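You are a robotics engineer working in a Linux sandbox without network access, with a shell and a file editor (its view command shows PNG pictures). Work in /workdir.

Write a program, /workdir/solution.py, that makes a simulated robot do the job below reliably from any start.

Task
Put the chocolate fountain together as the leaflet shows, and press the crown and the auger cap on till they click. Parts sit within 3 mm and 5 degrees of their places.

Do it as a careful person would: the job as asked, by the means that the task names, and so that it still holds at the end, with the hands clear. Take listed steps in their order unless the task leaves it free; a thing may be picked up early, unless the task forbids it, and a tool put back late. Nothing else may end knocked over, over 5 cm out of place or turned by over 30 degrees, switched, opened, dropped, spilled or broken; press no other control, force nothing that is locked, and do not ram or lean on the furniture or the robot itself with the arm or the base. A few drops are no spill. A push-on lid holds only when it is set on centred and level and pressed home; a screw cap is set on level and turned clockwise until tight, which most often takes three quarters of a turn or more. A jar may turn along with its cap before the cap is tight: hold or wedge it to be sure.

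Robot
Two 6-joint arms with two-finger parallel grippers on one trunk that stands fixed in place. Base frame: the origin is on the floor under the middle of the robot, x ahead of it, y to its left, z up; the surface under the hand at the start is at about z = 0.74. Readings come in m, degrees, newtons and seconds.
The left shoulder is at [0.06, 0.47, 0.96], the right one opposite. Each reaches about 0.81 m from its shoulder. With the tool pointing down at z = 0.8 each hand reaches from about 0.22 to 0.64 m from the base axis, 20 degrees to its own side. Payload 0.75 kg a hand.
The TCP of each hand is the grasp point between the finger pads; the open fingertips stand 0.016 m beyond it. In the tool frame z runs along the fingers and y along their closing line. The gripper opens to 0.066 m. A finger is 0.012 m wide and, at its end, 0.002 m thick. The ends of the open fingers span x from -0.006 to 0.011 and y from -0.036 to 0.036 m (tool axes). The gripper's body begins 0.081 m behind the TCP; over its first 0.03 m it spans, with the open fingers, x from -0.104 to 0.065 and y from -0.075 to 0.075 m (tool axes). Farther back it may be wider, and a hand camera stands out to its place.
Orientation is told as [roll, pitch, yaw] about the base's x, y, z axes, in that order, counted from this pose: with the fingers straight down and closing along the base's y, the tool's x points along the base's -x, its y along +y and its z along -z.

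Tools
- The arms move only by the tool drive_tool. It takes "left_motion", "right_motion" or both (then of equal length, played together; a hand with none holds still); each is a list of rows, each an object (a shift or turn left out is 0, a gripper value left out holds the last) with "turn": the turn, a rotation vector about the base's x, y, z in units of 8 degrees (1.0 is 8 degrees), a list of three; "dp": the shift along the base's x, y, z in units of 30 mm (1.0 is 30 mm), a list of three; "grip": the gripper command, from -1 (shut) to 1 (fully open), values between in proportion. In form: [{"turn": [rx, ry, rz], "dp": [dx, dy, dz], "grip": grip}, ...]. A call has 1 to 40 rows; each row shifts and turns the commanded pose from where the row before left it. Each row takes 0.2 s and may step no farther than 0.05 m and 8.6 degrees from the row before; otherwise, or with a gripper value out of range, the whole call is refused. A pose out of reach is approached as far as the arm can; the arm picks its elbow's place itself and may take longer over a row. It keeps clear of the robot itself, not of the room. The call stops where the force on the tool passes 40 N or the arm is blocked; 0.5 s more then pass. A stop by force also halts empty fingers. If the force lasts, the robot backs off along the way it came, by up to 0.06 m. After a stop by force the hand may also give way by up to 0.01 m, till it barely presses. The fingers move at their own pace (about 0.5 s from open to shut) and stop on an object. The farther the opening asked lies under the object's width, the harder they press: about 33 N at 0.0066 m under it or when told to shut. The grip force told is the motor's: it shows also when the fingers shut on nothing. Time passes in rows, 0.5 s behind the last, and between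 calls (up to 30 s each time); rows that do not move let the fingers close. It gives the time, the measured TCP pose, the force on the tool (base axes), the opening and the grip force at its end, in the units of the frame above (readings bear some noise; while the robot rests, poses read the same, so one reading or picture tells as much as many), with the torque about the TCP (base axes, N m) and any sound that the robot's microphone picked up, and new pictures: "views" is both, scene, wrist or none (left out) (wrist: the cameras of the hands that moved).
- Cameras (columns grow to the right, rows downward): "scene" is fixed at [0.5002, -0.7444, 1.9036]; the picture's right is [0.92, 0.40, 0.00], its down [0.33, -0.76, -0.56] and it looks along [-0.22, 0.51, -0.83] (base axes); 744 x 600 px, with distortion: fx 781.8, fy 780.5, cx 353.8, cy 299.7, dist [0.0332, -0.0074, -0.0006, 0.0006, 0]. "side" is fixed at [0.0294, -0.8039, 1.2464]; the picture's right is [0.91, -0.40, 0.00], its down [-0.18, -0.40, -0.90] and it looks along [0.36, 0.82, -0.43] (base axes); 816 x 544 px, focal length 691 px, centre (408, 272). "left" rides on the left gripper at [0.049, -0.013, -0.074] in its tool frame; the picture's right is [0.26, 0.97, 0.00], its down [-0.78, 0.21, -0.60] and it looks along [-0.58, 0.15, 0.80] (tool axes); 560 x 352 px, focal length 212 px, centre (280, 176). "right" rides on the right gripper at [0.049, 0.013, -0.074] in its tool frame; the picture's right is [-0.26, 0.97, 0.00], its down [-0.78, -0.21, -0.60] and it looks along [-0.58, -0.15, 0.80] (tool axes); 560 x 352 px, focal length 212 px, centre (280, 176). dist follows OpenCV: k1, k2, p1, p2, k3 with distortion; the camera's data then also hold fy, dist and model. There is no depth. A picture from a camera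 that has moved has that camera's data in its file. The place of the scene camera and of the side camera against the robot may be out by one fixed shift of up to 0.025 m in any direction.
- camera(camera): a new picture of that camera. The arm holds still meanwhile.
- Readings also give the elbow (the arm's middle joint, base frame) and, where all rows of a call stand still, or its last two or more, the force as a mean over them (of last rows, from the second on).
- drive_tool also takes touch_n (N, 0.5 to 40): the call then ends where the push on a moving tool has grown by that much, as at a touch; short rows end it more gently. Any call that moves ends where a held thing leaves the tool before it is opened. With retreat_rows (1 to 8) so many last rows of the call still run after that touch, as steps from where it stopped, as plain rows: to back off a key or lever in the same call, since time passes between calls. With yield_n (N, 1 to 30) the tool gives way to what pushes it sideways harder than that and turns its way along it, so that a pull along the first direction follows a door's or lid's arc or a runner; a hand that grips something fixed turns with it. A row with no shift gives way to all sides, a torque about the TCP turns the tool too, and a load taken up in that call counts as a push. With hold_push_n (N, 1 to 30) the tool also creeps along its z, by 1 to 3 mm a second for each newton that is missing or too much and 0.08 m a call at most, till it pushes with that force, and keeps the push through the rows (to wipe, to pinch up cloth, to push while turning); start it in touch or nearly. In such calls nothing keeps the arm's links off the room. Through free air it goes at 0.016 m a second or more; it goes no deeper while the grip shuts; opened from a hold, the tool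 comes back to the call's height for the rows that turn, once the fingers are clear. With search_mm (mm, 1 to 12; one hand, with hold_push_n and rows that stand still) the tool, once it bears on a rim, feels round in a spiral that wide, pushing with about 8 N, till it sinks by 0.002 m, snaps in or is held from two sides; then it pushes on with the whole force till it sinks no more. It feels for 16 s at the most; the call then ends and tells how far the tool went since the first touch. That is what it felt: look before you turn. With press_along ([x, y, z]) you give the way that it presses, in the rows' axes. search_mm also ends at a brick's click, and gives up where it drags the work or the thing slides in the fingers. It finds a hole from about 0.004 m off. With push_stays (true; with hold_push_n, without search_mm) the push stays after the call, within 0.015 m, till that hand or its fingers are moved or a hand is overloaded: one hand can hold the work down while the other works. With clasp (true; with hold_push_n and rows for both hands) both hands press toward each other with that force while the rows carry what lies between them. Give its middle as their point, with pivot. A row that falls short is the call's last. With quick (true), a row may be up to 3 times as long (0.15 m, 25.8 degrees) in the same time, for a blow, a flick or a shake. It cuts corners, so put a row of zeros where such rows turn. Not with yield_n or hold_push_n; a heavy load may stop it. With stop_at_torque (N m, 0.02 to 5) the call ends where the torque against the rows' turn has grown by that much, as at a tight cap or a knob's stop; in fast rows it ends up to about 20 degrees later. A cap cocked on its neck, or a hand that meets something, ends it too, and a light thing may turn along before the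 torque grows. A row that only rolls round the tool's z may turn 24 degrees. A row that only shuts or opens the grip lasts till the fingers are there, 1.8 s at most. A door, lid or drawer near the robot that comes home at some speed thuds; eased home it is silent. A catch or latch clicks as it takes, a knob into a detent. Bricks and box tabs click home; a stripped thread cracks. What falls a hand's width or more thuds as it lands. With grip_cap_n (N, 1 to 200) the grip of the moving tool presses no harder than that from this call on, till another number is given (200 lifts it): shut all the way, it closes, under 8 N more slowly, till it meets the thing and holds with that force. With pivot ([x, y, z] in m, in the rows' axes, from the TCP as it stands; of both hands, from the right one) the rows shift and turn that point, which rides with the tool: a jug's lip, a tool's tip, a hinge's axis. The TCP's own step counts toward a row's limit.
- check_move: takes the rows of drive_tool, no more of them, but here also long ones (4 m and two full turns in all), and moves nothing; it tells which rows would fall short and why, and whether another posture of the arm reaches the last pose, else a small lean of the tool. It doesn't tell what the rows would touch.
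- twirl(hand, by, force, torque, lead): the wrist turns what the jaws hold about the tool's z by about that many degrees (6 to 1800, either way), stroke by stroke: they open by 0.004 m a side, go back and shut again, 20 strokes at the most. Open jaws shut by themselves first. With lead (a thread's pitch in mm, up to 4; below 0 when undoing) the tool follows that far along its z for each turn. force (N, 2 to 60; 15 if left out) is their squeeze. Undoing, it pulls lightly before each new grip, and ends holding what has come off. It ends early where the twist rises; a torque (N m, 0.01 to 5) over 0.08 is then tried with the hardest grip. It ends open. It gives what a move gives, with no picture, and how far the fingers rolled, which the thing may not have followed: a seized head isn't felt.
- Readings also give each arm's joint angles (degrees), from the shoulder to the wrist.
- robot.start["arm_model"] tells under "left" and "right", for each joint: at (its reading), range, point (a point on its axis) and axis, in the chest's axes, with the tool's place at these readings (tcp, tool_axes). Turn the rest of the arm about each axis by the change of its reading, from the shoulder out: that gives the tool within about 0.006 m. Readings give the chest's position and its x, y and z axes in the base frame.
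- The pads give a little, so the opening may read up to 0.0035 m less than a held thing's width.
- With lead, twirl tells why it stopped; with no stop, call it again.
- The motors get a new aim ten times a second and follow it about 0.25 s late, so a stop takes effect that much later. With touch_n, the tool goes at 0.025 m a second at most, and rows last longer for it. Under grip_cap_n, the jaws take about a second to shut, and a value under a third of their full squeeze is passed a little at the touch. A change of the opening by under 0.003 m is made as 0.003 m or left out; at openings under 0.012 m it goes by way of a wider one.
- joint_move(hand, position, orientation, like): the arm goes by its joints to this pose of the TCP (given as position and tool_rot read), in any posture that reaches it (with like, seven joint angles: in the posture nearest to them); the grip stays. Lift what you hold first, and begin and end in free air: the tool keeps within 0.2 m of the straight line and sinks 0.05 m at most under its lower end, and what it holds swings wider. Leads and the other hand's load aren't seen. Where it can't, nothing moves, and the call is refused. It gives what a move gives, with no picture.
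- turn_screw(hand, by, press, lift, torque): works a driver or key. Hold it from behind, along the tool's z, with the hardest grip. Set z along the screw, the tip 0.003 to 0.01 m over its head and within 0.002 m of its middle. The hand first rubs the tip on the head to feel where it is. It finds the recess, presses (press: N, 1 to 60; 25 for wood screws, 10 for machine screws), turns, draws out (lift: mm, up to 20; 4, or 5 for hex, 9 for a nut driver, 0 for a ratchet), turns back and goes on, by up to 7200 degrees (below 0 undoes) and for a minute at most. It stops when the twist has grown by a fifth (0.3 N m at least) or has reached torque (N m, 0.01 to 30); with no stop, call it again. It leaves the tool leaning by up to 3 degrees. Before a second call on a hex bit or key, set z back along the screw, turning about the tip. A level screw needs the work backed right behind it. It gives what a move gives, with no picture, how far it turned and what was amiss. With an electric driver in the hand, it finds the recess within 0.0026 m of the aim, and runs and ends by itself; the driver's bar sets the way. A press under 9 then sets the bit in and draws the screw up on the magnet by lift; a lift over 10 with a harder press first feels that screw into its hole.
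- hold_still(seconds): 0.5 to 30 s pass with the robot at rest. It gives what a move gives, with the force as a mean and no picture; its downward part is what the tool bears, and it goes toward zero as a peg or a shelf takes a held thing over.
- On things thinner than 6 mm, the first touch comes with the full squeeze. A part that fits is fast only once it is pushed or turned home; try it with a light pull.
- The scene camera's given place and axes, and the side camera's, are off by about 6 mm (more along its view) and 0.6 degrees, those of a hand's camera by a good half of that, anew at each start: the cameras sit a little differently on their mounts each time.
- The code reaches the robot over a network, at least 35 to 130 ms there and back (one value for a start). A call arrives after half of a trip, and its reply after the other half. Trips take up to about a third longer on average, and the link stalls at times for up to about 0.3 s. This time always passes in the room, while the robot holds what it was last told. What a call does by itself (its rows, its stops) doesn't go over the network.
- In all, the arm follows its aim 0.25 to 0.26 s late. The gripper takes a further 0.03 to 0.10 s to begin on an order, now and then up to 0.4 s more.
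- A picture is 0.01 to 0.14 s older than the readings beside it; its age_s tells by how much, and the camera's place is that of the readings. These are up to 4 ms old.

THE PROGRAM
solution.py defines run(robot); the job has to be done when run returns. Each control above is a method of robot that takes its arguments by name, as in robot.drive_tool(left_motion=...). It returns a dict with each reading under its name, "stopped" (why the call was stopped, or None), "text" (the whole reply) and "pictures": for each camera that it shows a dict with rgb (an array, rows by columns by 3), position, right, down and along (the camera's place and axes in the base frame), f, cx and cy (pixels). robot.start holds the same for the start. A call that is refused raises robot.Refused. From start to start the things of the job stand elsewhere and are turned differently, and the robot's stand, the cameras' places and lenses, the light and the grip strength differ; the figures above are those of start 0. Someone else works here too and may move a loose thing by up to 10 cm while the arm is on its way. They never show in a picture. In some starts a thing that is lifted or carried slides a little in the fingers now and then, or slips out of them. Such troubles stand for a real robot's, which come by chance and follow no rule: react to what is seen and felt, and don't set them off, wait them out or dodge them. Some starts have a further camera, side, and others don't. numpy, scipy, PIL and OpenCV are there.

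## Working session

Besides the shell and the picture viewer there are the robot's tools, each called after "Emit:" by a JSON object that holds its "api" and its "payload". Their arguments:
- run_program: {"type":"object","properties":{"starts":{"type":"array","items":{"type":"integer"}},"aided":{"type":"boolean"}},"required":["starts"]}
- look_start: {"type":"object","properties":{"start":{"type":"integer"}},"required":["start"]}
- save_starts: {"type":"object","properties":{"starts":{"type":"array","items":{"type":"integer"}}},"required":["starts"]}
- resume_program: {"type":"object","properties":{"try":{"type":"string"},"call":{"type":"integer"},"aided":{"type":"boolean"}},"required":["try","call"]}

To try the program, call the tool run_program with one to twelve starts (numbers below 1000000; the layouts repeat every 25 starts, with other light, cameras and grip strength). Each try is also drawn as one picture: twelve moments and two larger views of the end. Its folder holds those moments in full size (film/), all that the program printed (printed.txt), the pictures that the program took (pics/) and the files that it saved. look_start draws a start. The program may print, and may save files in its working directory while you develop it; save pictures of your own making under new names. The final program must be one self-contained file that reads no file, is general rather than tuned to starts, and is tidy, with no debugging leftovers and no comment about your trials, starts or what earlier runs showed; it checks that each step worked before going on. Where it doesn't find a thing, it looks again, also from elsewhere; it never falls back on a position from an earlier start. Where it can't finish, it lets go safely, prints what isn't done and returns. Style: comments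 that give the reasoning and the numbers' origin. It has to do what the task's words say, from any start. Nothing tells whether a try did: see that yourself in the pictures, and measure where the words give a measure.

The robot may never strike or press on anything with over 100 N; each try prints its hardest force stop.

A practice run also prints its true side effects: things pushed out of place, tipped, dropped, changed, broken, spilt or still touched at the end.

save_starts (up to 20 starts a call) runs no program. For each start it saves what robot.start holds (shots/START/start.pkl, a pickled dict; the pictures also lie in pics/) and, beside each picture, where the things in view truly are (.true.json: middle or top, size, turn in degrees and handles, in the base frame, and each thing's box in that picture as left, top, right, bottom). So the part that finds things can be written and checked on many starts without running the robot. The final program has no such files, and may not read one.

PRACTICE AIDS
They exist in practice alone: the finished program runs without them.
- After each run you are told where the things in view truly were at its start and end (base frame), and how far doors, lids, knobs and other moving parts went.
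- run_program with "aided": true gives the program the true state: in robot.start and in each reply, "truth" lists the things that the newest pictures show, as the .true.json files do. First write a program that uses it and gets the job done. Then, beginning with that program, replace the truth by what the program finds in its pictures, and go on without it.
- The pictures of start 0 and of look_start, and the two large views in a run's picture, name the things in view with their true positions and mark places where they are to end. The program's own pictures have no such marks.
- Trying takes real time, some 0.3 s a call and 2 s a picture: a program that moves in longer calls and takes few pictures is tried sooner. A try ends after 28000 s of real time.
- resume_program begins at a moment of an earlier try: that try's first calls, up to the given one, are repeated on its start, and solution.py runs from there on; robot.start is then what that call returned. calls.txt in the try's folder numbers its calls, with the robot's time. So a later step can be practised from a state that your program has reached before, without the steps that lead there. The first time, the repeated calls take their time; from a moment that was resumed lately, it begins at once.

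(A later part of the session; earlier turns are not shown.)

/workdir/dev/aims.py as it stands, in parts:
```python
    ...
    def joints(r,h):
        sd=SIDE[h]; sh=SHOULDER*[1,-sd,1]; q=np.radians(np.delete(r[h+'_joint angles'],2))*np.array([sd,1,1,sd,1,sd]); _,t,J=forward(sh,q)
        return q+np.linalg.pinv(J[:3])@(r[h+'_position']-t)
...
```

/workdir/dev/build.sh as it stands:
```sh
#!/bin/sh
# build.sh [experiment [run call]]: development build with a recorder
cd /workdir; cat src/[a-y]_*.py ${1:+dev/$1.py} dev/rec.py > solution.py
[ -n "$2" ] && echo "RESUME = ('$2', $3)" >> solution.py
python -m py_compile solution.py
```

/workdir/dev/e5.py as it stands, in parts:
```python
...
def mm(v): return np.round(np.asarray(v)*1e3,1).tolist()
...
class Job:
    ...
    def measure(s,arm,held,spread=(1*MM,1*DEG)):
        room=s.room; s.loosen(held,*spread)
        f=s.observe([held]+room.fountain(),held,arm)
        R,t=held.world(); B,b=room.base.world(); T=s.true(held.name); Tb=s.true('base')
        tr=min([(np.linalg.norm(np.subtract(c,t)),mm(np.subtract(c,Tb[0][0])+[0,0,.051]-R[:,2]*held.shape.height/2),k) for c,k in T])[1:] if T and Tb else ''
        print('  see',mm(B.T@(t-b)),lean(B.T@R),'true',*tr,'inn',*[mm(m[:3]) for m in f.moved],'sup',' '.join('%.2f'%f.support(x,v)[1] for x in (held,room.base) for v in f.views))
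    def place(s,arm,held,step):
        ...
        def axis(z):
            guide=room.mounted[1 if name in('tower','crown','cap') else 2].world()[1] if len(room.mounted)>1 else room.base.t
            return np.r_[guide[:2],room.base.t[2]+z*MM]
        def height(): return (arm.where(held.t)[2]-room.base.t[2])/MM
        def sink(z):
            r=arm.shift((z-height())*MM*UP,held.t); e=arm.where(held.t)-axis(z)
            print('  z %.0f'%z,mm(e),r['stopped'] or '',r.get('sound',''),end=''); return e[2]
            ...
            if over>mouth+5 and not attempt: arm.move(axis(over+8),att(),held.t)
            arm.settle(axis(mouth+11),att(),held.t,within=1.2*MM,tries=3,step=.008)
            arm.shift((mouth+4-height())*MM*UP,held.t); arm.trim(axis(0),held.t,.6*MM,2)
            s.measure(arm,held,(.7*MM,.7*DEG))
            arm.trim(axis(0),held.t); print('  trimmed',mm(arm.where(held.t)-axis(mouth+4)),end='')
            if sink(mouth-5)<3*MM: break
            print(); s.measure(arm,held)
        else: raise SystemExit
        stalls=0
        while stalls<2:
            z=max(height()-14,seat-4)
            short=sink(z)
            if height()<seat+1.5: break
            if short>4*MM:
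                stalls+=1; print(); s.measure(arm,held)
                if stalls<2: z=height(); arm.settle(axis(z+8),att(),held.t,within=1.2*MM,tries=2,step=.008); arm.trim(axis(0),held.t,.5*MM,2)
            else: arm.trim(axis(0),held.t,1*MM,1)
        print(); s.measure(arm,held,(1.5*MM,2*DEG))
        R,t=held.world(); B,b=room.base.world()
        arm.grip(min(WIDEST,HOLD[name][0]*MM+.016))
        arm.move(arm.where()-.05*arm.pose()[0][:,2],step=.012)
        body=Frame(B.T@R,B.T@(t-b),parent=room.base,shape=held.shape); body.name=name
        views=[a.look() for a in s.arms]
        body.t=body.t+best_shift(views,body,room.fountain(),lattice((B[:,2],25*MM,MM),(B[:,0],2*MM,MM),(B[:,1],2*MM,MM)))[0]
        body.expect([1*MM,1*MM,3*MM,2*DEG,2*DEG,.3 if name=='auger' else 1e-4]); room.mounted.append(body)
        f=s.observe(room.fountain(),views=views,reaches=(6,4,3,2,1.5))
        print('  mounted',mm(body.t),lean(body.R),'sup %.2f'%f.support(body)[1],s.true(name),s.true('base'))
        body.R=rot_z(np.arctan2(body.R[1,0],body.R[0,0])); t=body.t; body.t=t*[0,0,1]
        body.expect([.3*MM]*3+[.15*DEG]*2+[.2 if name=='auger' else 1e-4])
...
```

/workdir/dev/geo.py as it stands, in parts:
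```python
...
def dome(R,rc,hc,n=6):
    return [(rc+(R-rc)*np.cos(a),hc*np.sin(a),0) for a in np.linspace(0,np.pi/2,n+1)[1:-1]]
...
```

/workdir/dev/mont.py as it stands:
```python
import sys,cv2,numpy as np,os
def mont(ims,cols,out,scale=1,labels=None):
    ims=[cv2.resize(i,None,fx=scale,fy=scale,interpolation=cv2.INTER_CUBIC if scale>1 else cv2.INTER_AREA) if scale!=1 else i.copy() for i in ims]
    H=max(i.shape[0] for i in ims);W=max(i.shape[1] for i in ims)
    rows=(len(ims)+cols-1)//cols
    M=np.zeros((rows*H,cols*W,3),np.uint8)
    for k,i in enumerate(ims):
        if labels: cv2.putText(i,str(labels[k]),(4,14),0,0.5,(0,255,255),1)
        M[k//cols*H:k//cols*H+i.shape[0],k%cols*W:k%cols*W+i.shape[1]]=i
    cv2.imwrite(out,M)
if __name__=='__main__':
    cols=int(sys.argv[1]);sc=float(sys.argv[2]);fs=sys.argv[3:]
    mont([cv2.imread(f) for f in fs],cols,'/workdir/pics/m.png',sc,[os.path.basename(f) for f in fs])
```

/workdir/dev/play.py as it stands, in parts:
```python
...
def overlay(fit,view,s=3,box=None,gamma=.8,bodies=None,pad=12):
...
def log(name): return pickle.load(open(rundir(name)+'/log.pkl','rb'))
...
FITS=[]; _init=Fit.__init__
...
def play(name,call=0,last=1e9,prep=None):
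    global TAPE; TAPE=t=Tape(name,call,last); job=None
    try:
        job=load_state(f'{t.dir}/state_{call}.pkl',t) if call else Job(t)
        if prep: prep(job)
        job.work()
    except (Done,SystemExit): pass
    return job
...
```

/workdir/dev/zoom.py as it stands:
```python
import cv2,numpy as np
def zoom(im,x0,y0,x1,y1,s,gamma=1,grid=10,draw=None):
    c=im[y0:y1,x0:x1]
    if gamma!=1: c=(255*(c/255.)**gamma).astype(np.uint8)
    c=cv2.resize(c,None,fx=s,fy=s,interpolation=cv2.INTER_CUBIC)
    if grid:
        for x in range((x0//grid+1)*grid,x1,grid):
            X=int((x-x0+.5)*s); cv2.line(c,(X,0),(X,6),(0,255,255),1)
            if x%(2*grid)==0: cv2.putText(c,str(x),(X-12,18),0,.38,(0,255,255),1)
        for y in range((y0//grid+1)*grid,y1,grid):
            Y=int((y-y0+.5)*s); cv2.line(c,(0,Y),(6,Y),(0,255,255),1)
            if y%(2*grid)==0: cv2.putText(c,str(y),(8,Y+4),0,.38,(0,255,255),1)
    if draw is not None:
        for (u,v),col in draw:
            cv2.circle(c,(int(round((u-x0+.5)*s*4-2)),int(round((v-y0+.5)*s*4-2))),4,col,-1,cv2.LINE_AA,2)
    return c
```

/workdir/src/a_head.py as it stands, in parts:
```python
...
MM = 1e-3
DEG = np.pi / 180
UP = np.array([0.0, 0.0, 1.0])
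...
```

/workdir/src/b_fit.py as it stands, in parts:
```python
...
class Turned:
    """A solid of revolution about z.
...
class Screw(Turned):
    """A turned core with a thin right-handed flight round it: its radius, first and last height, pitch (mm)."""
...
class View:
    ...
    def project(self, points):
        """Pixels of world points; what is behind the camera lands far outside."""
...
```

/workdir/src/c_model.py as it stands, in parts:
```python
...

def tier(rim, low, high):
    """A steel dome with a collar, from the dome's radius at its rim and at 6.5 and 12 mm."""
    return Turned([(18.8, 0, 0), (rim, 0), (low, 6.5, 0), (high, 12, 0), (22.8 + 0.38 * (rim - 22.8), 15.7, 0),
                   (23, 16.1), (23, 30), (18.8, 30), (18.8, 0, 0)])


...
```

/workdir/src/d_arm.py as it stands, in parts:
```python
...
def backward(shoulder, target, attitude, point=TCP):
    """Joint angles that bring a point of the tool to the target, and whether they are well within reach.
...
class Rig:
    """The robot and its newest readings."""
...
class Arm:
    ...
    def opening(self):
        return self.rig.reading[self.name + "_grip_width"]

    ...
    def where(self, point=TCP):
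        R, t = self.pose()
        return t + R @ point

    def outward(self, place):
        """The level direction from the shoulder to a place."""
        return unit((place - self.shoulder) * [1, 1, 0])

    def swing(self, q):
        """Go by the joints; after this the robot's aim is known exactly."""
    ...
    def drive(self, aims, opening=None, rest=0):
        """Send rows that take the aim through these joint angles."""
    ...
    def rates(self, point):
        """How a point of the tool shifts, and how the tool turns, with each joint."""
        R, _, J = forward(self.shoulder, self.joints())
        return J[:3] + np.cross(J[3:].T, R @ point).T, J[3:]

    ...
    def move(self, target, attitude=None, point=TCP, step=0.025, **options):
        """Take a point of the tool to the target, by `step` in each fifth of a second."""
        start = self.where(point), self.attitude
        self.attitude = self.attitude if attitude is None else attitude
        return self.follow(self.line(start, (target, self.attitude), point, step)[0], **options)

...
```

View /workdir/start0/pics/000_scene.png

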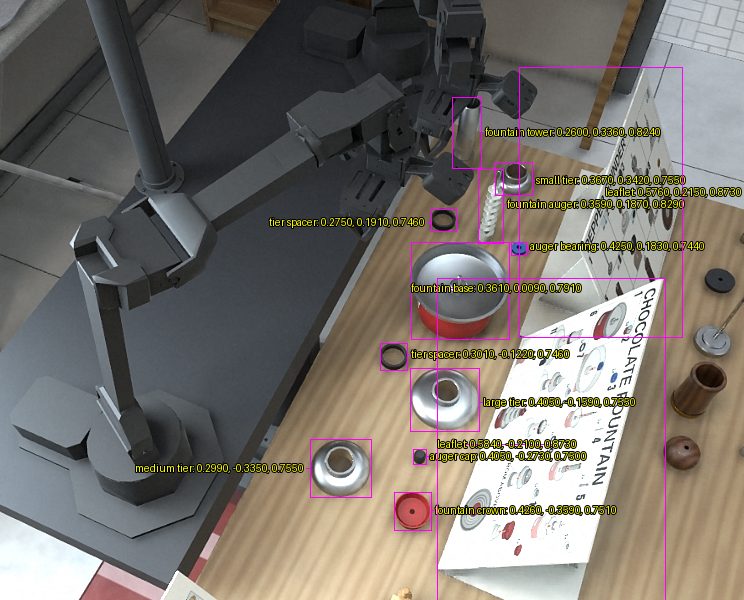

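```bash
cd /workdir && python - <<'EOF'
import re
s=open('src/c_model.py').read()
i=s.index('def tier(')
s=s[:i]+'''def tier(bore, *dome):
    """A steel dome with a collar, from its bore and the dome's outline from the rim up."""
    return Turned([(bore, 0, 0), (dome[0], 0), *[(*corner, 0) for corner in dome[1:]],
                   (22.9, 16.1), (22.9, 30), (bore, 30), (bore, 0, 0)])


SHAPES = {
    "base": Turned([(0, 8), (63.2, 8), (61.5, 58, 0), (57, 69.3, 0), (71.6, 69.3), (77.4, 83.4, 0), (81, 90),
                    (75.9, 90), (70, 72.2), (14.5, 66.1), (14.5, 76), (12.5, 78), (3.9, 78), (3.9, 101, 0),
                    (2.9, 102, 0), (0, 102)]),
    "bearing": Turned([(4.6, 0), (13.45, 0), (13.45, 8), (4.6, 8), (4.6, 0)]),
    "auger": Screw([(0, 0), (13.5, 0), (13.5, 18.5), (6.35, 18.5, 0), (6.35, 142.5), (2.9, 142.5, 0), (2.9, 178, 0),
                    (0, 178)], radius=13.25, low=18.15, high=134, pitch=16.94),
    "tower": Turned([(15, 0, 0), (21.9, 0), (21.9, 39.5), (18.1, 39.5), (18.1, 165.5, 0), (15.9, 168, 0), (15, 168),
                     (15, 0, 0)]),
    "large tier": tier(18.4, 56, (54.4, 5.6), (47.4, 11.3), (35.3, 15.2)),
    "medium tier": tier(18.5, 46, (44.5, 6.4), (39.7, 11.5), (31.7, 15.6)),
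    "small tier": tier(18.6, 36, (35.2, 6.2), (32.2, 11.8), (28, 15.6)),
    "spacer": Turned([(18.6, 0.6), (23, 0.6), (23, 12), (18.6, 12), (18.6, 0.6)]),
    "crown": Turned([(0, 0), (22.5, 0), (22.5, 12.4, 0), (26, 22), (25, 22, 0), (21.15, 14), (3.6, 14), (3.6, 11, 0)]),
    "cap": Turned([(0, 0), (9, 0), (9, 15.2, 0), (6, 20), (0, 20)]),
}


'''
open('src/c_model.py','w').write(s)
e=open('dev/e5.py').read()
e=e.replace("""        stalls=0
        while stalls<2:""","""        stalls=0
        if name in('crown','cap'):
            stalls=2
            for k in range(8):
                if sink(height()-6)>3.5*MM: break
            print(); s.measure(arm,held)
            K=np.array([43,265,227,10,37,10.]); aim0=arm.aim; J=arm.rates(held.t)[0]; per=J.T@-UP/K
            for F in (3,6,9,12,15,18,21,24,27,30,34):
                r=arm.drive([aim0+per*f for f in (F-1.5,F)],rest=2)
                print('  F',F,mm(arm.where(held.t)-axis(0)),r[arm.name+'_force'],r['stopped'],r.get('sound'),mm(arm.opening()))
                if r.get('sound') or 'click' in r['text']: print(r['text']); break
                if r['stopped']: break
            s.measure(arm,held,(1.5*MM,2*DEG))
            r=arm.drive([aim0+per*f for f in np.linspace(F,0,6)],rest=2);  print('  F',0,mm(arm.where(held.t)-axis(0)),r[arm.name+'_force'])
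        while stalls<2:""").replace('LAST=8','LAST=10')
open('dev/e6.py','w').write(e)
EOF
sh dev/build.sh e6 012_start16 383; ls runs | tail -5; tail -3 runs/012_start16/calls.txt
```

```text
010_start1
011_start1
012_start1
012_start16
012_start22
383 465.3 s camera
384 470.5 s drive_tool
385 475.3 s drive_tool
```

Emit:
{"api": "resume_program", "payload": {"try": "012_start16", "call": 383, "aided": true}}

```text
start 16: the program ran to its end; ended at 603 s after 127 calls; force stops 0; side effects: cf tip is still touched; picture: runs/013_start16/film.png
truly, at the start (base frame, m): fountain base middle [0.485, 0.05, 0.791], turned -90.0 degrees; auger bearing middle [0.353, 0.127, 0.744], turned 108.0 degrees; fountain auger middle [0.519, 0.207, 0.829], turned -80.0 degrees; fountain tower middle [0.425, 0.414, 0.824], turned -177.0 degrees; large tier middle [0.529, -0.161, 0.755], turned -84.0 degrees; tier spacer middle [0.48, 0.28, 0.746], turned 10.0 degrees; medium tier middle [0.362, -0.247, 0.755], turned -75.0 degrees; tier spacer middle [0.329, -0.137, 0.746], turned 72.0 degrees; small tier middle [0.358, 0.32, 0.755], turned 148.0 degrees; fountain crown middle [0.444, -0.37, 0.751], turned -73.0 degrees; auger cap middle [0.335, -0.002, 0.75], turned -110.0 degrees; leaflet middle [0.676, 0.265, 0.873], turned 90.0 degrees; leaflet middle [0.714, -0.181, 0.873], turned -88.0 degrees
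truly, at the end (base frame, m): fountain base middle [0.485, 0.05, 0.791], turned -90.0 degrees; auger bearing middle [0.485, 0.05, 0.822], turned 114.0 degrees; fountain auger middle [0.485, 0.05, 0.915], turned -88.0 degrees; fountain tower middle [0.485, 0.049, 0.89], turned 146.0 degrees; large tier middle [0.485, 0.049, 0.861], turned -62.0 degrees; tier spacer middle [0.485, 0.049, 0.882], turned -7.0 degrees; medium tier middle [0.485, 0.049, 0.903], turned -56.0 degrees; tier spacer middle [0.485, 0.049, 0.924], turned 94.0 degrees; small tier middle [0.485, 0.049, 0.945], turned 128.0 degrees; fountain crown middle [0.485, 0.049, 0.975], turned -29.0 degrees; auger cap middle [0.483, 0.051, 1.014], turned -96.0 degrees; leaflet middle [0.676, 0.265, 0.873], turned 90.0 degrees; leaflet middle [0.714, -0.181, 0.873], turned -88.0 degrees; pepper grinder barrel middle [0.865, 0.04, 0.787], turned -90.0 degrees
 5 inn [0.1, -0.1, 0.3] [0.5, -0.0, -0.4] sup 0.02 0.29 0.00 0.63
  F 0 [-2.0, -2.0, 208.1] [3.1, 1.6, -7.8]

  see [-1.1, -1.2, 206.7] [-0.4, 1.3] true [5.1, 6.7, 237.0] 2 inn [-0.0, -0.0, 0.0] [-0.0, 0.1, 0.2] sup 0.10 0.36 0.00 0.62
  mounted [0.5, 0.1, 224.2] [-1.4, 0.7] sup 0.69 [([0.485, 0.049, 0.975], 0)] [([0.485, 0.05, 0.791], 0)]
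[call 442] cap left 12.0 [35.0, 0.0, 0.0] room 25.5
  hover: moved [3.3, -1.9, -0.8] score 0.67 support 0.78 [([0.335, -0.002, 0.75], 0)]
  miss [-0.9, 0.3, -0.3] width 16.8 32.6
  in hand: shift [-0.4, 0.6, 0.4] support 0.88 lean [-1.1, 1.0] width 16.8 [([0.334, 0.0, 0.792], 0)]
  see [-1.5, -0.8, 277.4] [-0.1, 0.5] true [-3.0, -0.1, 278.0] 1 inn [-0.2, 0.2, 0.4] [-0.1, 0.3, 0.1] sup 0.88 0.24 0.00 0.00
  see [-1.2, -0.5, 271.2] [0.1, -0.1] true [-2.0, 0.0, 271.0] 2 inn [-0.1, -0.1, 0.3] [-0.1, 0.1, -0.4] sup 0.84 0.27 0.04 0.00
  trimmed [-1.6, 0.3, 1.4]  z 259 [-0.6, -1.1, 5.5]  
  see [-0.6, -1.0, 264.6] [-0.3, 0.1] true [-1.9, -0.0, 265.0] 1 inn [0.0, -0.1, -0.1] [-0.2, 0.3, -0.1] sup 0.87 0.33 0.03 0.00
  see [-0.5, 0.1, 263.8] [0.4, -0.7] true [-2.1, 1.1, 264.0] 2 inn [-0.2, -0.0, -0.2] [-0.2, 0.2, -0.2] sup 0.84 0.38 0.03 0.00
  trimmed [0.2, 0.0, -4.1]  z 259 [1.9, -0.7, 4.8]  
  see [1.5, -0.6, 263.5] [-0.0, -0.4] true [1.0, 0.1, 264.0] 1 inn [-0.3, -0.1, -0.4] [-0.2, 0.2, -0.1] sup 0.86 0.31 0.00 0.00
  see [0.7, 0.2, 266.5] [-0.4, -0.1] true [-0.9, 1.0, 267.0] 1 inn [0.3, 0.2, 0.1] [-0.0, 0.2, 0.1] sup 0.83 0.23 0.00 0.00
  trimmed [-1.0, -0.1, -3.1]  z 259 [0.8, 0.2, 4.5]  
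  see [0.9, 0.3, 263.5] [-0.3, 0.3] true [-0.9, 1.9, 264.0] 1 inn [-0.0, 0.1, -0.1] [-0.0, 0.1, -0.0] sup 0.84 0.30 0.16 0.00
  see [0.5, -0.4, 269.5] [-0.3, 0.2] true [-1.0, 1.0, 270.0] 1 inn [-0.0, -0.1, -0.1] [-0.1, 0.1, 0.0] sup 0.88 0.19 0.01 0.00
  trimmed [0.0, -0.5, 1.7]  z 259 [0.4, -0.8, 4.1]  
  see [0.2, -0.5, 263.2] [-0.6, 0.5] true [-1.9, 0.9, 264.0] 1 inn [-0.1, 0.1, 0.1] [-0.1, 0.0, -0.1] sup 0.90 0.26 0.42 0.00
Traceback (most recent call last):
  File "solution.py", line 1281, in run
    r.first = RESUME[1]; load_state('/workdir/runs/%s/state_%d.pkl' % RESUME, r).work()
                         ~~~~~~~~~~~~~~~~~~~~~~~~~~~~~~~~~~~~~~~~~~~~~~~~~~~~~~~~~~~~^^
  File "solution.py", line 1229, in work
    held=s.pick(arm,body,h,at); s.place(arm,held,step); s.step+=1
                                ~~~~~~~^^^^^^^^^^^^^^^
  File "solution.py", line 1188, in place
    else: raise SystemExit
          ^^^^^^^^^^^^^^^^
SystemExit
```

```bash
cd /workdir && cat runs/013_start16/printed.txt | head -50
```

```text
[call 383] crown right 20.0 [40.0, 0.0, 0.0] room 55.5
  hover: moved [2.9, -7.1, -0.9] score 0.54 support 0.72 [([0.444, -0.37, 0.751], 0)]
  miss [-0.6, 0.3, -1.3] width 50.9 32.7
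  in hand: shift [-0.7, -0.3, 1.2] support 0.79 lean [-0.9, -0.1] width 50.9 [([0.444, -0.376, 0.79], 0)]
  tight route -1000.0
  see [-41.4, -426.1, 37.6] [-0.9, 0.0] true [-40.8, -426.0, 40.0] 0 inn [0.4, 0.4, 0.2] [0.2, -0.1, 0.2] sup 0.22 0.80 0.00 0.00
  see [2.3, 1.1, 261.9] [-0.7, -0.5] true [2.1, 1.1, 261.0] 0 inn [-0.3, -0.1, -0.1] [1.3, 0.7, -0.2] sup 0.58 0.68 0.00 0.00
  trimmed [1.1, 1.9, 2.8]  z 248 [1.2, 2.4, 6.1]  
  see [1.2, 2.4, 253.9] [-1.0, -1.0] true [1.2, 2.2, 254.0] 0 inn [-0.1, -0.1, 0.0] [0.0, -0.0, -0.2] sup 0.53 0.69 0.00 0.00
  see [0.3, 0.2, 261.3] [-0.1, -0.6] true [0.0, 0.1, 261.0] 1 inn [-0.2, -0.0, -0.1] [0.1, -0.1, 0.0] sup 0.60 0.68 0.00 0.00
  trimmed [0.2, 0.2, 4.3]  z 248 [1.6, 2.2, -0.3]    z 242 [1.0, 1.8, -1.1]    z 235 [0.9, 1.7, -0.0]    z 229 [1.1, 1.7, 5.9]  
  see [1.0, 1.6, 234.3] [-0.4, -1.1] true [1.1, 1.2, 234.0] 0 inn [-0.1, -0.1, -0.1] [-0.2, -0.3, -0.1] sup 0.66 0.68 0.00 0.27
  F 3 [-0.4, -0.1, 234.6] [9.7, 10.5, 6.2] None None 50.9
  F 6 [-1.4, -1.3, 234.1] [8.0, 9.5, 8.4] None None 50.9
  F 9 [-1.4, -5.2, 232.1] [-0.9, -1.2, 5.9] None None 50.9
  F 12 [-3.9, -6.1, 225.8] [1.8, 0.6, 6.5] None None 50.9
  F 15 [-4.9, -7.1, 225.6] [-4.3, -4.1, 8.4] None None 50.9
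  F 18 [-6.2, -8.5, 225.7] [6.9, 7.5, 17.9] None None 50.9
  F 21 [-7.3, -9.6, 225.5] [0.2, -0.4, 18.7] None None 50.9
  F 24 [-8.0, -9.6, 225.3] [3.5, 4.2, 23.5] None None 50.7
  F 27 [-9.1, -10.0, 223.7] [2.9, 4.0, 25.6] None None 50.6
  F 30 [-12.5, -13.8, 215.8] [-3.6, -3.1, 22.0] None None 49.6
  F 34 [-16.2, -18.2, 192.5] [0.9, 1.2, 21.8] None None 43.8
  see [-14.5, -17.0, 191.9] [5.7, 5.0] true [-10.1, -13.0, 225.1] 5 inn [0.1, -0.1, 0.3] [0.5, -0.0, -0.4] sup 0.02 0.29 0.00 0.63
  F 0 [-2.0, -2.0, 208.1] [3.1, 1.6, -7.8]

  see [-1.1, -1.2, 206.7] [-0.4, 1.3] true [5.1, 6.7, 237.0] 2 inn [-0.0, -0.0, 0.0] [-0.0, 0.1, 0.2] sup 0.10 0.36 0.00 0.62
  mounted [0.5, 0.1, 224.2] [-1.4, 0.7] sup 0.69 [([0.485, 0.049, 0.975], 0)] [([0.485, 0.05, 0.791], 0)]
[call 442] cap left 12.0 [35.0, 0.0, 0.0] room 25.5
  hover: moved [3.3, -1.9, -0.8] score 0.67 support 0.78 [([0.335, -0.002, 0.75], 0)]
  miss [-0.9, 0.3, -0.3] width 16.8 32.6
  in hand: shift [-0.4, 0.6, 0.4] support 0.88 lean [-1.1, 1.0] width 16.8 [([0.334, 0.0, 0.792], 0)]
  see [-1.5, -0.8, 277.4] [-0.1, 0.5] true [-3.0, -0.1, 278.0] 1 inn [-0.2, 0.2, 0.4] [-0.1, 0.3, 0.1] sup 0.88 0.24 0.00 0.00
  see [-1.2, -0.5, 271.2] [0.1, -0.1] true [-2.0, 0.0, 271.0] 2 inn [-0.1, -0.1, 0.3] [-0.1, 0.1, -0.4] sup 0.84 0.27 0.04 0.00
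  trimmed [-1.6, 0.3, 1.4]  z 259 [-0.6, -1.1, 5.5]  
  see [-0.6, -1.0, 264.6] [-0.3, 0.1] true [-1.9, -0.0, 265.0] 1 inn [0.0, -0.1, -0.1] [-0.2, 0.3, -0.1] sup 0.87 0.33 0.03 0.00
  see [-0.5, 0.1, 263.8] [0.4, -0.7] true [-2.1, 1.1, 264.0] 2 inn [-0.2, -0.0, -0.2] [-0.2, 0.2, -0.2] sup 0.84 0.38 0.03 0.00
  trimmed [0.2, 0.0, -4.1]  z 259 [1.9, -0.7, 4.8]  
  see [1.5, -0.6, 263.5] [-0.0, -0.4] true [1.0, 0.1, 264.0] 1 inn [-0.3, -0.1, -0.4] [-0.2, 0.2, -0.1] sup 0.86 0.31 0.00 0.00
  see [0.7, 0.2, 266.5] [-0.4, -0.1] true [-0.9, 1.0, 267.0] 1 inn [0.3, 0.2, 0.1] [-0.0, 0.2, 0.1] sup 0.83 0.23 0.00 0.00
  trimmed [-1.0, -0.1, -3.1]  z 259 [0.8, 0.2, 4.5]  
  see [0.9, 0.3, 263.5] [-0.3, 0.3] true [-0.9, 1.9, 264.0] 1 inn [-0.0, 0.1, -0.1] [-0.0, 0.1, -0.0] sup 0.84 0.30 0.16 0.00
  see [0.5, -0.4, 269.5] [-0.3, 0.2] true [-1.0, 1.0, 270.0] 1 inn [-0.0, -0.1, -0.1] [-0.1, 0.1, 0.0] sup 0.88 0.19 0.01 0.00
  trimmed [0.0, -0.5, 1.7]  z 259 [0.4, -0.8, 4.1]  
  see [0.2, -0.5, 263.2] [-0.6, 0.5] true [-1.9, 0.9, 264.0] 1 inn [-0.1, 0.1, 0.1] [-0.1, 0.0, -0.1] sup 0.90 0.26 0.42 0.00
Traceback (most recent call last):
  File "solution.py", line 1281, in run
    r.first = RESUME[1]; load_state('/workdir/runs/%s/state_%d.pkl' % RESUME, r).work()
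                         ~~~~~~~~~~~~~~~~~~~~~~~~~~~~~~~~~~~~~~~~~~~~~~~~~~~~~~~~~~~~^^
  File "solution.py", line 1229, in work
```

View /workdir/runs/013_start16/film.png

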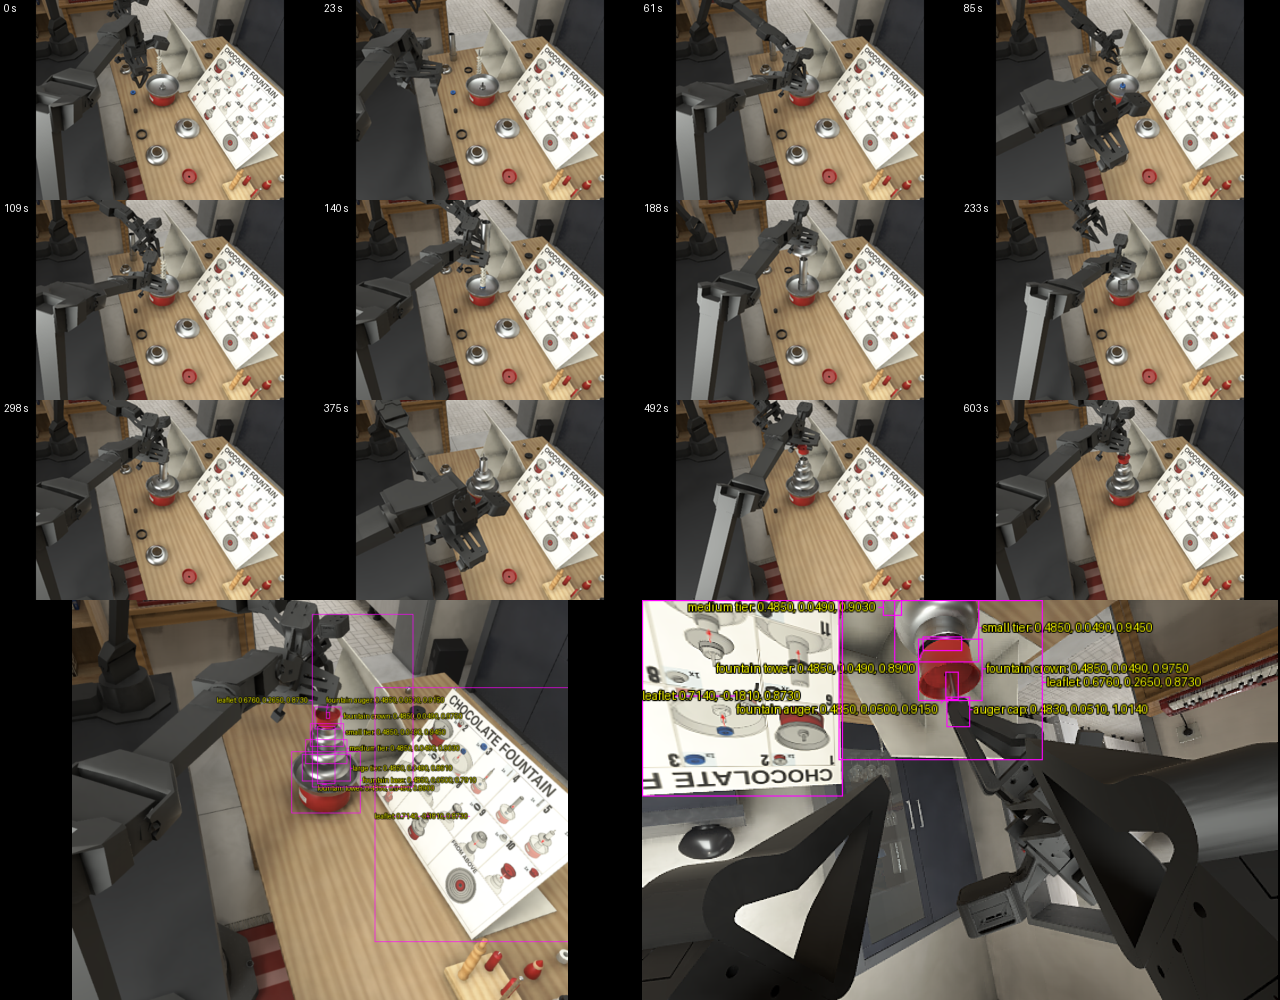

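```bash
cd /workdir && cat > dev/t5.py <<'EOF'
from play import *
L=log('013_start16')
for i,(n,k,r) in enumerate(L):
    if 28<=i<=52 and n!='camera':
        T=[(t['centre'],t['tilt']) for t in r.get('truth',[]) if t['name'] in('fountain crown','fountain base')]
        print(i+383,n,r['right_position'],r['right_tool_rot'],r['right_force'],r['right_joint angles'],[l for l in r['text'].split('\n') if 'sound' in l or 'click' in l or 'hear' in l])
print(L[42][2]['text']); print(L[42][2].keys())
EOF
cd dev && python t5.py; grep -il click ../runs/013_start16/* 2>/dev/null
```

```text
411 drive_tool [0.4864, 0.038, 1.0319] [4.5, -37.2, 47.1] [-1.7, -2.4, 0.8] [49.0, 42.4, 0.0, 38.1, 3.9, 62.2, -0.4] []
412 drive_tool [0.4865, 0.037, 1.0294] [4.4, -37.4, 46.9] [5.3, 6.9, -0.6] [48.9, 41.8, 0.0, 39.9, 3.7, 61.0, -0.3] []
413 drive_tool [0.4844, 0.0364, 1.0281] [4.8, -36.8, 47.1] [4.4, 4.5, -1.3] [48.9, 41.7, 0.0, 40.1, 4.2, 61.5, -0.5] []
414 drive_tool [0.4862, 0.0375, 1.0303] [4.8, -37.6, 46.6] [5.7, 6.5, -0.7] [49.0, 41.7, 0.0, 40.1, 3.9, 60.6, -0.1] []
417 drive_tool [0.4879, 0.0392, 1.0166] [4.8, -37.8, 46.4] [11.0, 13.3, 2.6] [49.0, 41.6, 0.0, 42.8, 3.9, 57.7, -0.1] []
418 drive_tool [0.4875, 0.0388, 1.0095] [4.8, -37.7, 46.5] [12.2, 13.8, 2.6] [49.0, 41.3, 0.0, 44.7, 3.9, 56.2, -0.3] []
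419 drive_tool [0.4876, 0.0386, 1.0035] [4.8, -37.7, 46.5] [11.9, 14.4, 2.7] [49.0, 41.2, 0.0, 46.0, 4.0, 55.0, -0.4] []
420 drive_tool [0.4878, 0.0383, 1.0032] [4.9, -38.4, 46.1] [10.4, 12.1, 4.2] [49.0, 40.5, 0.0, 47.5, 3.9, 53.5, -0.1] []
423 drive_tool [0.4864, 0.0367, 1.0035] [4.8, -38.2, 46.3] [9.7, 10.5, 6.2] [49.0, 40.0, 0.0, 48.5, 3.9, 53.3, -0.3] []
424 drive_tool [0.4854, 0.0358, 1.0031] [4.6, -37.8, 46.5] [8.0, 9.5, 8.4] [49.0, 40.0, 0.0, 48.4, 3.8, 53.8, -0.4] []
425 drive_tool [0.4854, 0.0324, 1.0012] [4.2, -36.9, 46.6] [-0.9, -1.2, 5.9] [48.9, 40.0, 0.0, 48.3, 3.5, 54.8, -0.2] []
426 drive_tool [0.4833, 0.0319, 0.9951] [4.5, -35.8, 46.4] [1.8, 0.6, 6.5] [49.0, 40.3, 0.0, 48.6, 3.6, 55.3, 0.0] []
427 drive_tool [0.4823, 0.0311, 0.995] [4.5, -35.4, 46.4] [-4.3, -4.1, 8.4] [49.0, 40.3, 0.0, 48.3, 3.6, 56.0, 0.0] []
428 drive_tool [0.4811, 0.0298, 0.9951] [4.5, -35.3, 46.4] [6.9, 7.5, 17.9] [49.0, 39.9, 0.0, 49.0, 3.7, 55.8, -0.1] []
429 drive_tool [0.48, 0.029, 0.995] [4.5, -34.6, 46.5] [0.2, -0.4, 18.7] [49.0, 40.0, 0.0, 48.6, 3.7, 56.7, 0.0] []
430 drive_tool [0.4794, 0.029, 0.9948] [4.6, -34.5, 46.3] [3.5, 4.2, 23.5] [49.0, 40.0, 0.0, 48.6, 3.6, 56.8, 0.2] []
431 drive_tool [0.4785, 0.0287, 0.9934] [4.9, -34.1, 46.2] [2.9, 4.0, 25.6] [49.0, 40.0, 0.0, 48.7, 4.0, 57.1, 0.1] ['heard: snap']
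432 drive_tool [0.4756, 0.0256, 0.9858] [5.3, -32.4, 45.6] [-3.6, -3.1, 22.0] [49.0, 40.3, 0.0, 49.0, 4.1, 58.2, 0.7] []
433 drive_tool [0.4725, 0.0227, 0.9628] [4.4, -29.2, 46.7] [0.9, 1.2, 21.8] [49.0, 41.9, 0.0, 49.4, 3.8, 59.4, 0.0] []
time_s: 517.5
left_position: [0.4177, 0.1245, 1.0731]
left_tool_rot: [1.7, -48.2, -45.9]
left_force: [0.3, 0.8, 0.0]
left_mean force: [-0.96, 1.5, 0.33]
left_ft_torque: [-0.02, 0.05, -0.01]
left_grip_width: 0.0659
left_grasp_force: 0.1
left_joint angles: [44.2, -1.1, 0.0, 101.7, -1.0, 31.3, -0.3]
left_elbow: [0.098, 0.433, 1.2608]
right_position: [0.4854, 0.0324, 1.0012]
right_tool_rot: [4.2, -36.9, 46.6]
right_force: [-0.9, -1.2, 5.9]
right_mean force: [-0.06, -0.27, 5.86]
right_ft_torque: [0.02, -0.24, -0.02]
right_grip_width: 0.0509
right_grasp_force: 32.5
right_joint angles: [48.9, 40.0, 0.0, 48.3, 3.5, 54.8, -0.2]
right_elbow: [0.2169, -0.29, 1.1519]
right joints allow a turn about the tool's z of: [170.0, -170.0]
chest position: [-0.0003, 0.0, 0.96]
chest axes: [[1.0, 0.0, 0.0001], [0.0, 1.0, 0.0], [-0.0001, 0.0, 1.0]]
dict_keys(['stopped', 'text', 'time_s', 'left_position', 'left_tool_rot', 'left_force', 'left_mean force', 'left_ft_torque', 'left_grip_width', 'left_grasp_force', 'left_joint angles', 'left_elbow', 'right_position', 'right_tool_rot', 'right_force', 'right_mean force', 'right_ft_torque', 'right_grip_width', 'right_grasp_force', 'right_joint angles', 'right_elbow', "right joints allow a turn about the tool's z of", 'chest position', 'chest axes', 'truth', 'pictures'])
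../runs/013_start16/solution.py
```

```bash
cd /workdir && cat > dev/t6.py <<'EOF'
from play import *
L=log('013_start16'); print([k for k in L[48][2] if 'hear' in k], L[48][2].get('heard'))
job=play('013_start16',442)
F=[f for f in FITS if isinstance(f,Calibration)]
fs=[F[1],F[-1]]
ims=[]
for f in fs:
    for v in f.views:
        c=v.project(job.room.base.t+.255*UP); ims.append(overlay(f,v,6,np.r_[np.clip(c-[60,55],0,999),np.clip(c+[60,55],0,[560,352])].astype(int),gamma=.6))
mont(ims,2,'/workdir/pics/m.png',1)
EOF
cd dev && python t6.py | head -1
```

```text
['heard'] snap
```

View /workdir/pics/m.png

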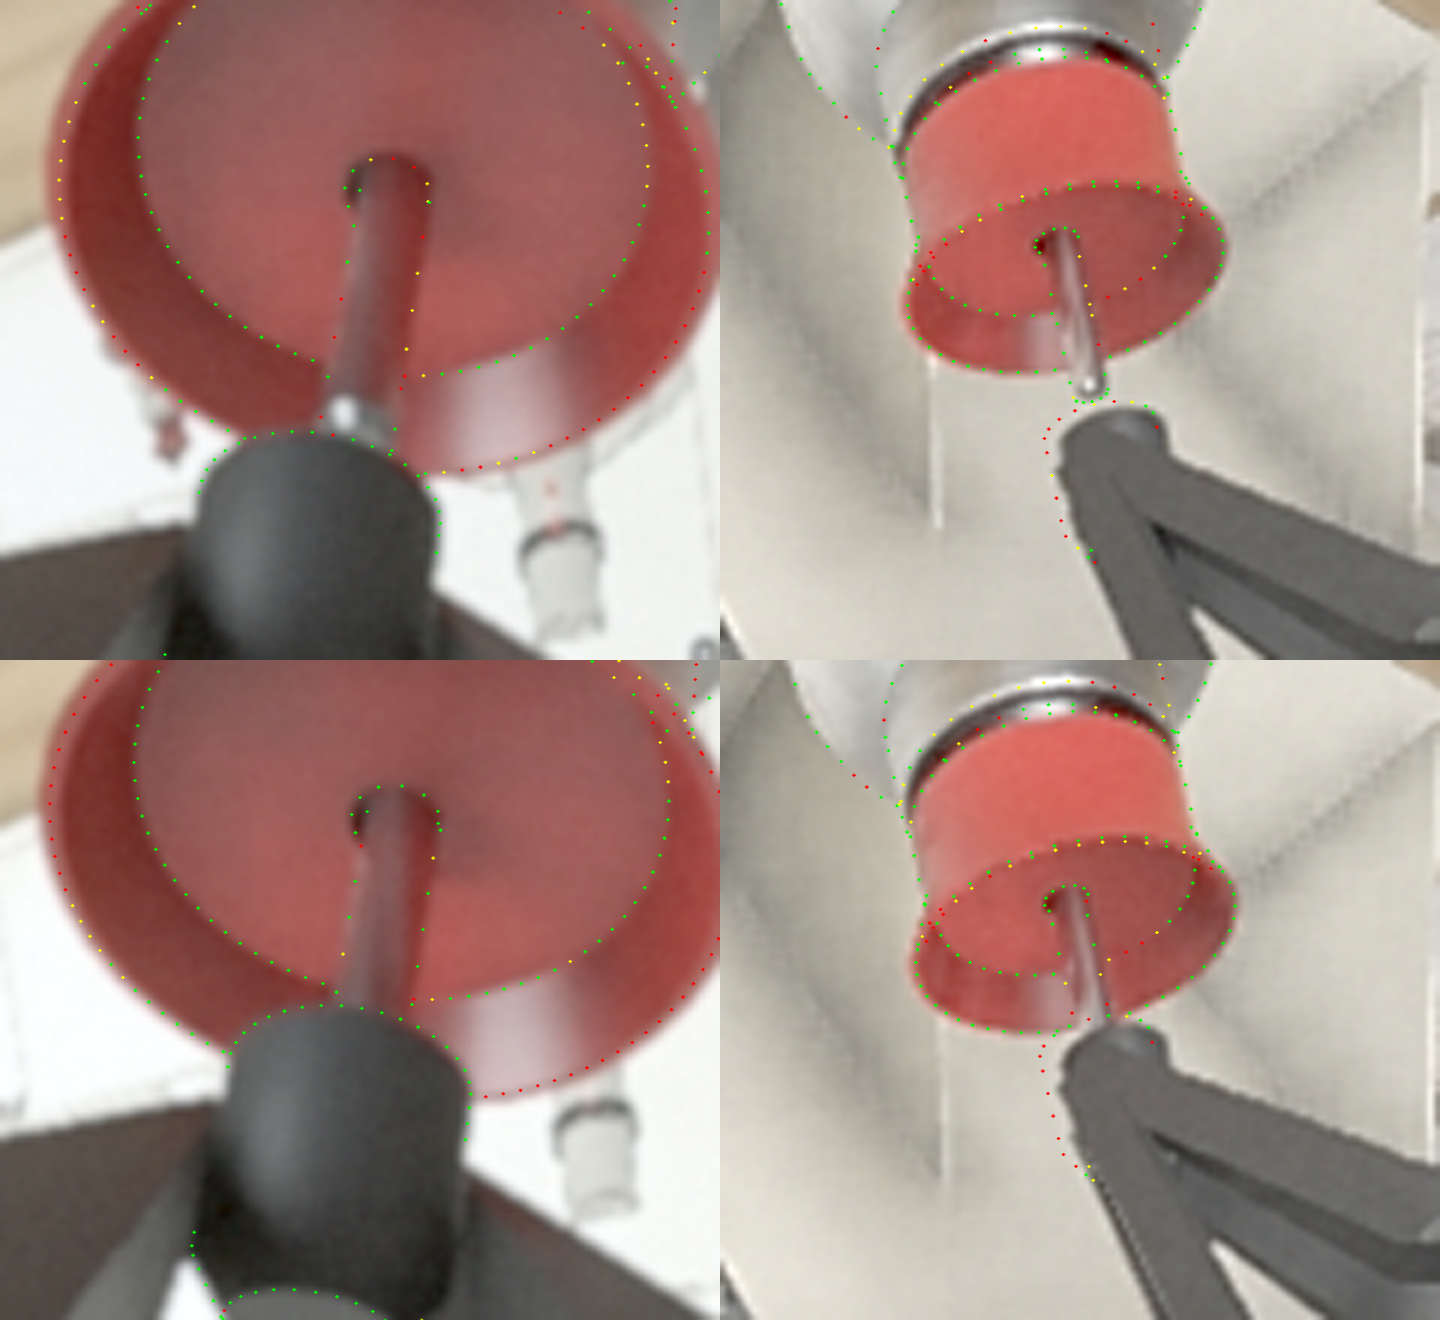

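```bash
cd /workdir && tail -4 runs/013_start16/calls.txt; cat > solution.py <<'EOF'
import numpy as np
def run(robot):
    def show(r):
        c=robot.camera(camera='right')
        print(r['time_s'],r['left_position'],r['left_tool_rot'],r['left_force'],r['stopped'],r.get('heard'),r['left_grip_width'],[(t['name'][-5:],t['centre'],t['tilt']) for t in c['truth'] if t['name'] in('auger cap','fountain crown')])
    show(robot.start)
    r=robot.drive_tool(left_motion=[{'dp':[0,0,0]}]*2,hold_push_n=10,search_mm=4,press_along=[0,0,-1])
    show(r); print([l for l in r['text'].split('\n') if not l.startswith(('left_','right_','chest'))])
    for F in (15,20,25,30):
        r=robot.drive_tool(left_motion=[{'dp':[0,0,0]}]*10,hold_push_n=F,press_along=[0,0,-1]); show(r)
        if r.get('heard'): break
EOF
```

```text
507 601.0 s drive_tool
508 602.4 s drive_tool
509 602.4 s camera
510 602.5 s camera
```

Emit:
{"api": "resume_program", "payload": {"try": "013_start16", "call": 510, "aided": true}}

```text
start 16: the program ran to its end; ended at 632 s after 11 calls; force stops 0; side effects: cf tip is still touched; picture: runs/014_start16/film.png
truly, at the start (base frame, m): fountain base middle [0.485, 0.05, 0.791], turned -90.0 degrees; auger bearing middle [0.353, 0.127, 0.744], turned 108.0 degrees; fountain auger middle [0.519, 0.207, 0.829], turned -80.0 degrees; fountain tower middle [0.425, 0.414, 0.824], turned -177.0 degrees; large tier middle [0.529, -0.161, 0.755], turned -84.0 degrees; tier spacer middle [0.48, 0.28, 0.746], turned 10.0 degrees; medium tier middle [0.362, -0.247, 0.755], turned -75.0 degrees; tier spacer middle [0.329, -0.137, 0.746], turned 72.0 degrees; small tier middle [0.358, 0.32, 0.755], turned 148.0 degrees; fountain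 crown middle [0.444, -0.37, 0.751], turned -73.0 degrees; auger cap middle [0.335, -0.002, 0.75], turned -110.0 degrees; leaflet middle [0.676, 0.265, 0.873], turned 90.0 degrees; leaflet middle [0.714, -0.181, 0.873], turned -88.0 degrees
truly, at the end (base frame, m): fountain base middle [0.485, 0.05, 0.791], turned -90.0 degrees; fountain auger middle [0.488, 0.047, 0.915], turned -98.0 degrees; fountain tower middle [0.487, 0.048, 0.891], turned 148.0 degrees; large tier middle [0.487, 0.048, 0.862], turned -61.0 degrees; tier spacer middle [0.487, 0.048, 0.883], turned -7.0 degrees; medium tier middle [0.488, 0.048, 0.904], turned -56.0 degrees; tier spacer middle [0.488, 0.047, 0.925], turned 96.0 degrees; small tier middle [0.489, 0.046, 0.946], turned 134.0 degrees; fountain crown middle [0.489, 0.046, 0.976], turned -24.0 degrees; auger cap middle [0.491, 0.044, 1.002], turned -108.0 degrees; leaflet middle [0.676, 0.265, 0.873], turned 90.0 degrees; leaflet middle [0.714, -0.181, 0.873], turned -88.0 degrees; pepper grinder barrel middle [0.865, 0.04, 0.787], turned -90.0 degrees
602.3 [0.486, 0.0583, 1.0158] [0.3, -32.1, -45.0] [8.6, -9.1, 2.1] None None 0.0168 [('crown', [0.485, 0.05, 0.975], 0), ('r cap', [0.485, 0.051, 1.011], 1)]
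620.8 [0.4867, 0.0582, 1.0079] [-0.1, -35.5, -43.5] [2.5, -3.6, 11.3] None None 0.0168 [('crown', [0.485, 0.05, 0.975], 0), ('r cap', [0.486, 0.051, 1.003], 3)]
['time_s: 620.8', "left joints allow a turn about the tool's z of: [170.0, -170.0]", 'the left tool went since the first touch: [0.0002, 0.0012, -0.0002]']
623.4 [0.4877, 0.0567, 1.007] [0.1, -36.8, -44.6] [3.6, -4.2, 17.5] None None 0.0168 [('crown', [0.486, 0.05, 0.975], 0), ('r cap', [0.487, 0.049, 1.003], 4)]
626.1 [0.4895, 0.055, 1.0058] [0.1, -38.1, -44.6] [4.1, -5.1, 22.6] None None 0.0168 [('crown', [0.488, 0.048, 0.975], 1), ('r cap', [0.489, 0.047, 1.002], 5)]
628.8 [0.4915, 0.0534, 1.0054] [0.1, -39.4, -44.6] [3.6, -3.2, 27.4] None None 0.0168 [('crown', [0.489, 0.046, 0.976], 2), ('r cap', [0.491, 0.045, 1.002], 4)]
631.4 [0.492, 0.0528, 0.9982] [-0.2, -40.5, -44.1] [1.4, -0.2, 28.8] None snap 0.0162 [('crown', [0.489, 0.046, 0.976], 2), ('r cap', [0.491, 0.044, 1.002], 3)]
```

```bash
cd /workdir && cat > dev/e7.py <<'EOF'
PAD = np.array([4.3, 0, 11]) * MM
def run(robot):
    out=open('out.txt','w')
    def P(*a): print(*a,file=out,flush=True)
    rig=Rig(robot); a=rig.arms[0]; rng=np.random.default_rng(0)
    at=np.radians([35,0,0]); p=np.array([.44,.05,1.06])
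    a.swing(backward(a.shoulder,np.array([.3,.3,1.07]),at*0)[0]); a.attitude=at*0
    a.move(p,at,PAD); a.move(p-.04*UP,at,PAD,step=.008)
    o=a.outward(p); B=np.c_[o,np.cross(UP,o),UP]
    def go(tag,aims,rest=0):
        x,q,aim=a.where(PAD),a.joints(),a.aim; r=a.drive(aims,rest=rest)
        P(tag,'daim',np.round((a.aim-aim)/DEG,2)[[0,1,2,4]],'dq',np.round((a.joints()-q)/DEG,2)[[0,1,2,3,4]],'lag',np.round((a.joints()-a.aim)/DEG,2)[[0,1,2,4]],'dx',np.round((a.where(PAD)-x)@B*1e3,1),r['time_s'])
    E=np.eye(6)*DEG
    np.set_printoptions(suppress=True,linewidth=200)
    for k in range(3): go('still',[a.aim])
    for k in range(3):
        go('sh dn',[a.aim+E[1]*f for f in (.5,1)]); go('sh dn',[a.aim+E[1]*f for f in (.5,1)]); go('sh dn',[a.aim+E[1]*f for f in (.5,1)])
        go('sh up',[a.aim-E[1]*f for f in (1,2,3)])
    for j in (4,0):
        for n in (3,6):
            for k in range(6):
                t=rng.normal()*.3; go('back%d n%d'%(j,n),[a.aim-E[j]*1.5]+[a.aim+E[j]*(t-1.5*(1-f)) for f in np.arange(1,n+1)/n])
        for k in range(10): go('step%d'%j,[a.aim+E[j]*(.1 if j else .04)])
        for k in range(12): go('step%d'%j,[a.aim-E[j]*(.1 if j else .04)])
        for k in range(6):
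            t=rng.normal()*.3; go('dither%d'%j,[a.aim+E[j]*(t+f) for f in (1.2,-1,.8,-.6,.45,-.3,.15,0)])
EOF
sh dev/build.sh e7
```

```text
(no output)
```

Emit:
{"api": "run_program", "payload": {"starts": [16]}}

```text
start 16: the program ran to its end; ended at 122 s after 98 calls; force stops 0; side effects: none; picture: runs/015_start16/film.png
truly, at the start (base frame, m): fountain base middle [0.485, 0.05, 0.791], turned -90.0 degrees; auger bearing middle [0.353, 0.127, 0.744], turned 108.0 degrees; fountain auger middle [0.519, 0.207, 0.829], turned -80.0 degrees; fountain tower middle [0.425, 0.414, 0.824], turned -177.0 degrees; large tier middle [0.529, -0.161, 0.755], turned -84.0 degrees; tier spacer middle [0.48, 0.28, 0.746], turned 10.0 degrees; medium tier middle [0.362, -0.247, 0.755], turned -75.0 degrees; tier spacer middle [0.329, -0.137, 0.746], turned 72.0 degrees; small tier middle [0.358, 0.32, 0.755], turned 148.0 degrees; fountain crown middle [0.444, -0.37, 0.751], turned -73.0 degrees; auger cap middle [0.335, -0.002, 0.75], turned -110.0 degrees; leaflet middle [0.676, 0.265, 0.873], turned 90.0 degrees; leaflet middle [0.714, -0.181, 0.873], turned -88.0 degrees
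truly, at the end (base frame, m): fountain base middle [0.485, 0.05, 0.791], turned -90.0 degrees; auger bearing middle [0.353, 0.127, 0.744], turned 108.0 degrees; fountain auger middle [0.519, 0.207, 0.829], turned -80.0 degrees; fountain tower middle [0.425, 0.414, 0.824], turned -177.0 degrees; large tier middle [0.529, -0.161, 0.755], turned -84.0 degrees; tier spacer middle [0.48, 0.28, 0.746], turned 10.0 degrees; medium tier middle [0.362, -0.247, 0.755], turned -75.0 degrees; tier spacer middle [0.329, -0.137, 0.746], turned 72.0 degrees; small tier middle [0.358, 0.32, 0.755], turned 148.0 degrees; fountain crown middle [0.444, -0.37, 0.751], turned -73.0 degrees; auger cap middle [0.335, -0.002, 0.75], turned -110.0 degrees; leaflet middle [0.676, 0.265, 0.873], turned 90.0 degrees; leaflet middle [0.714, -0.181, 0.873], turned -88.0 degrees
```

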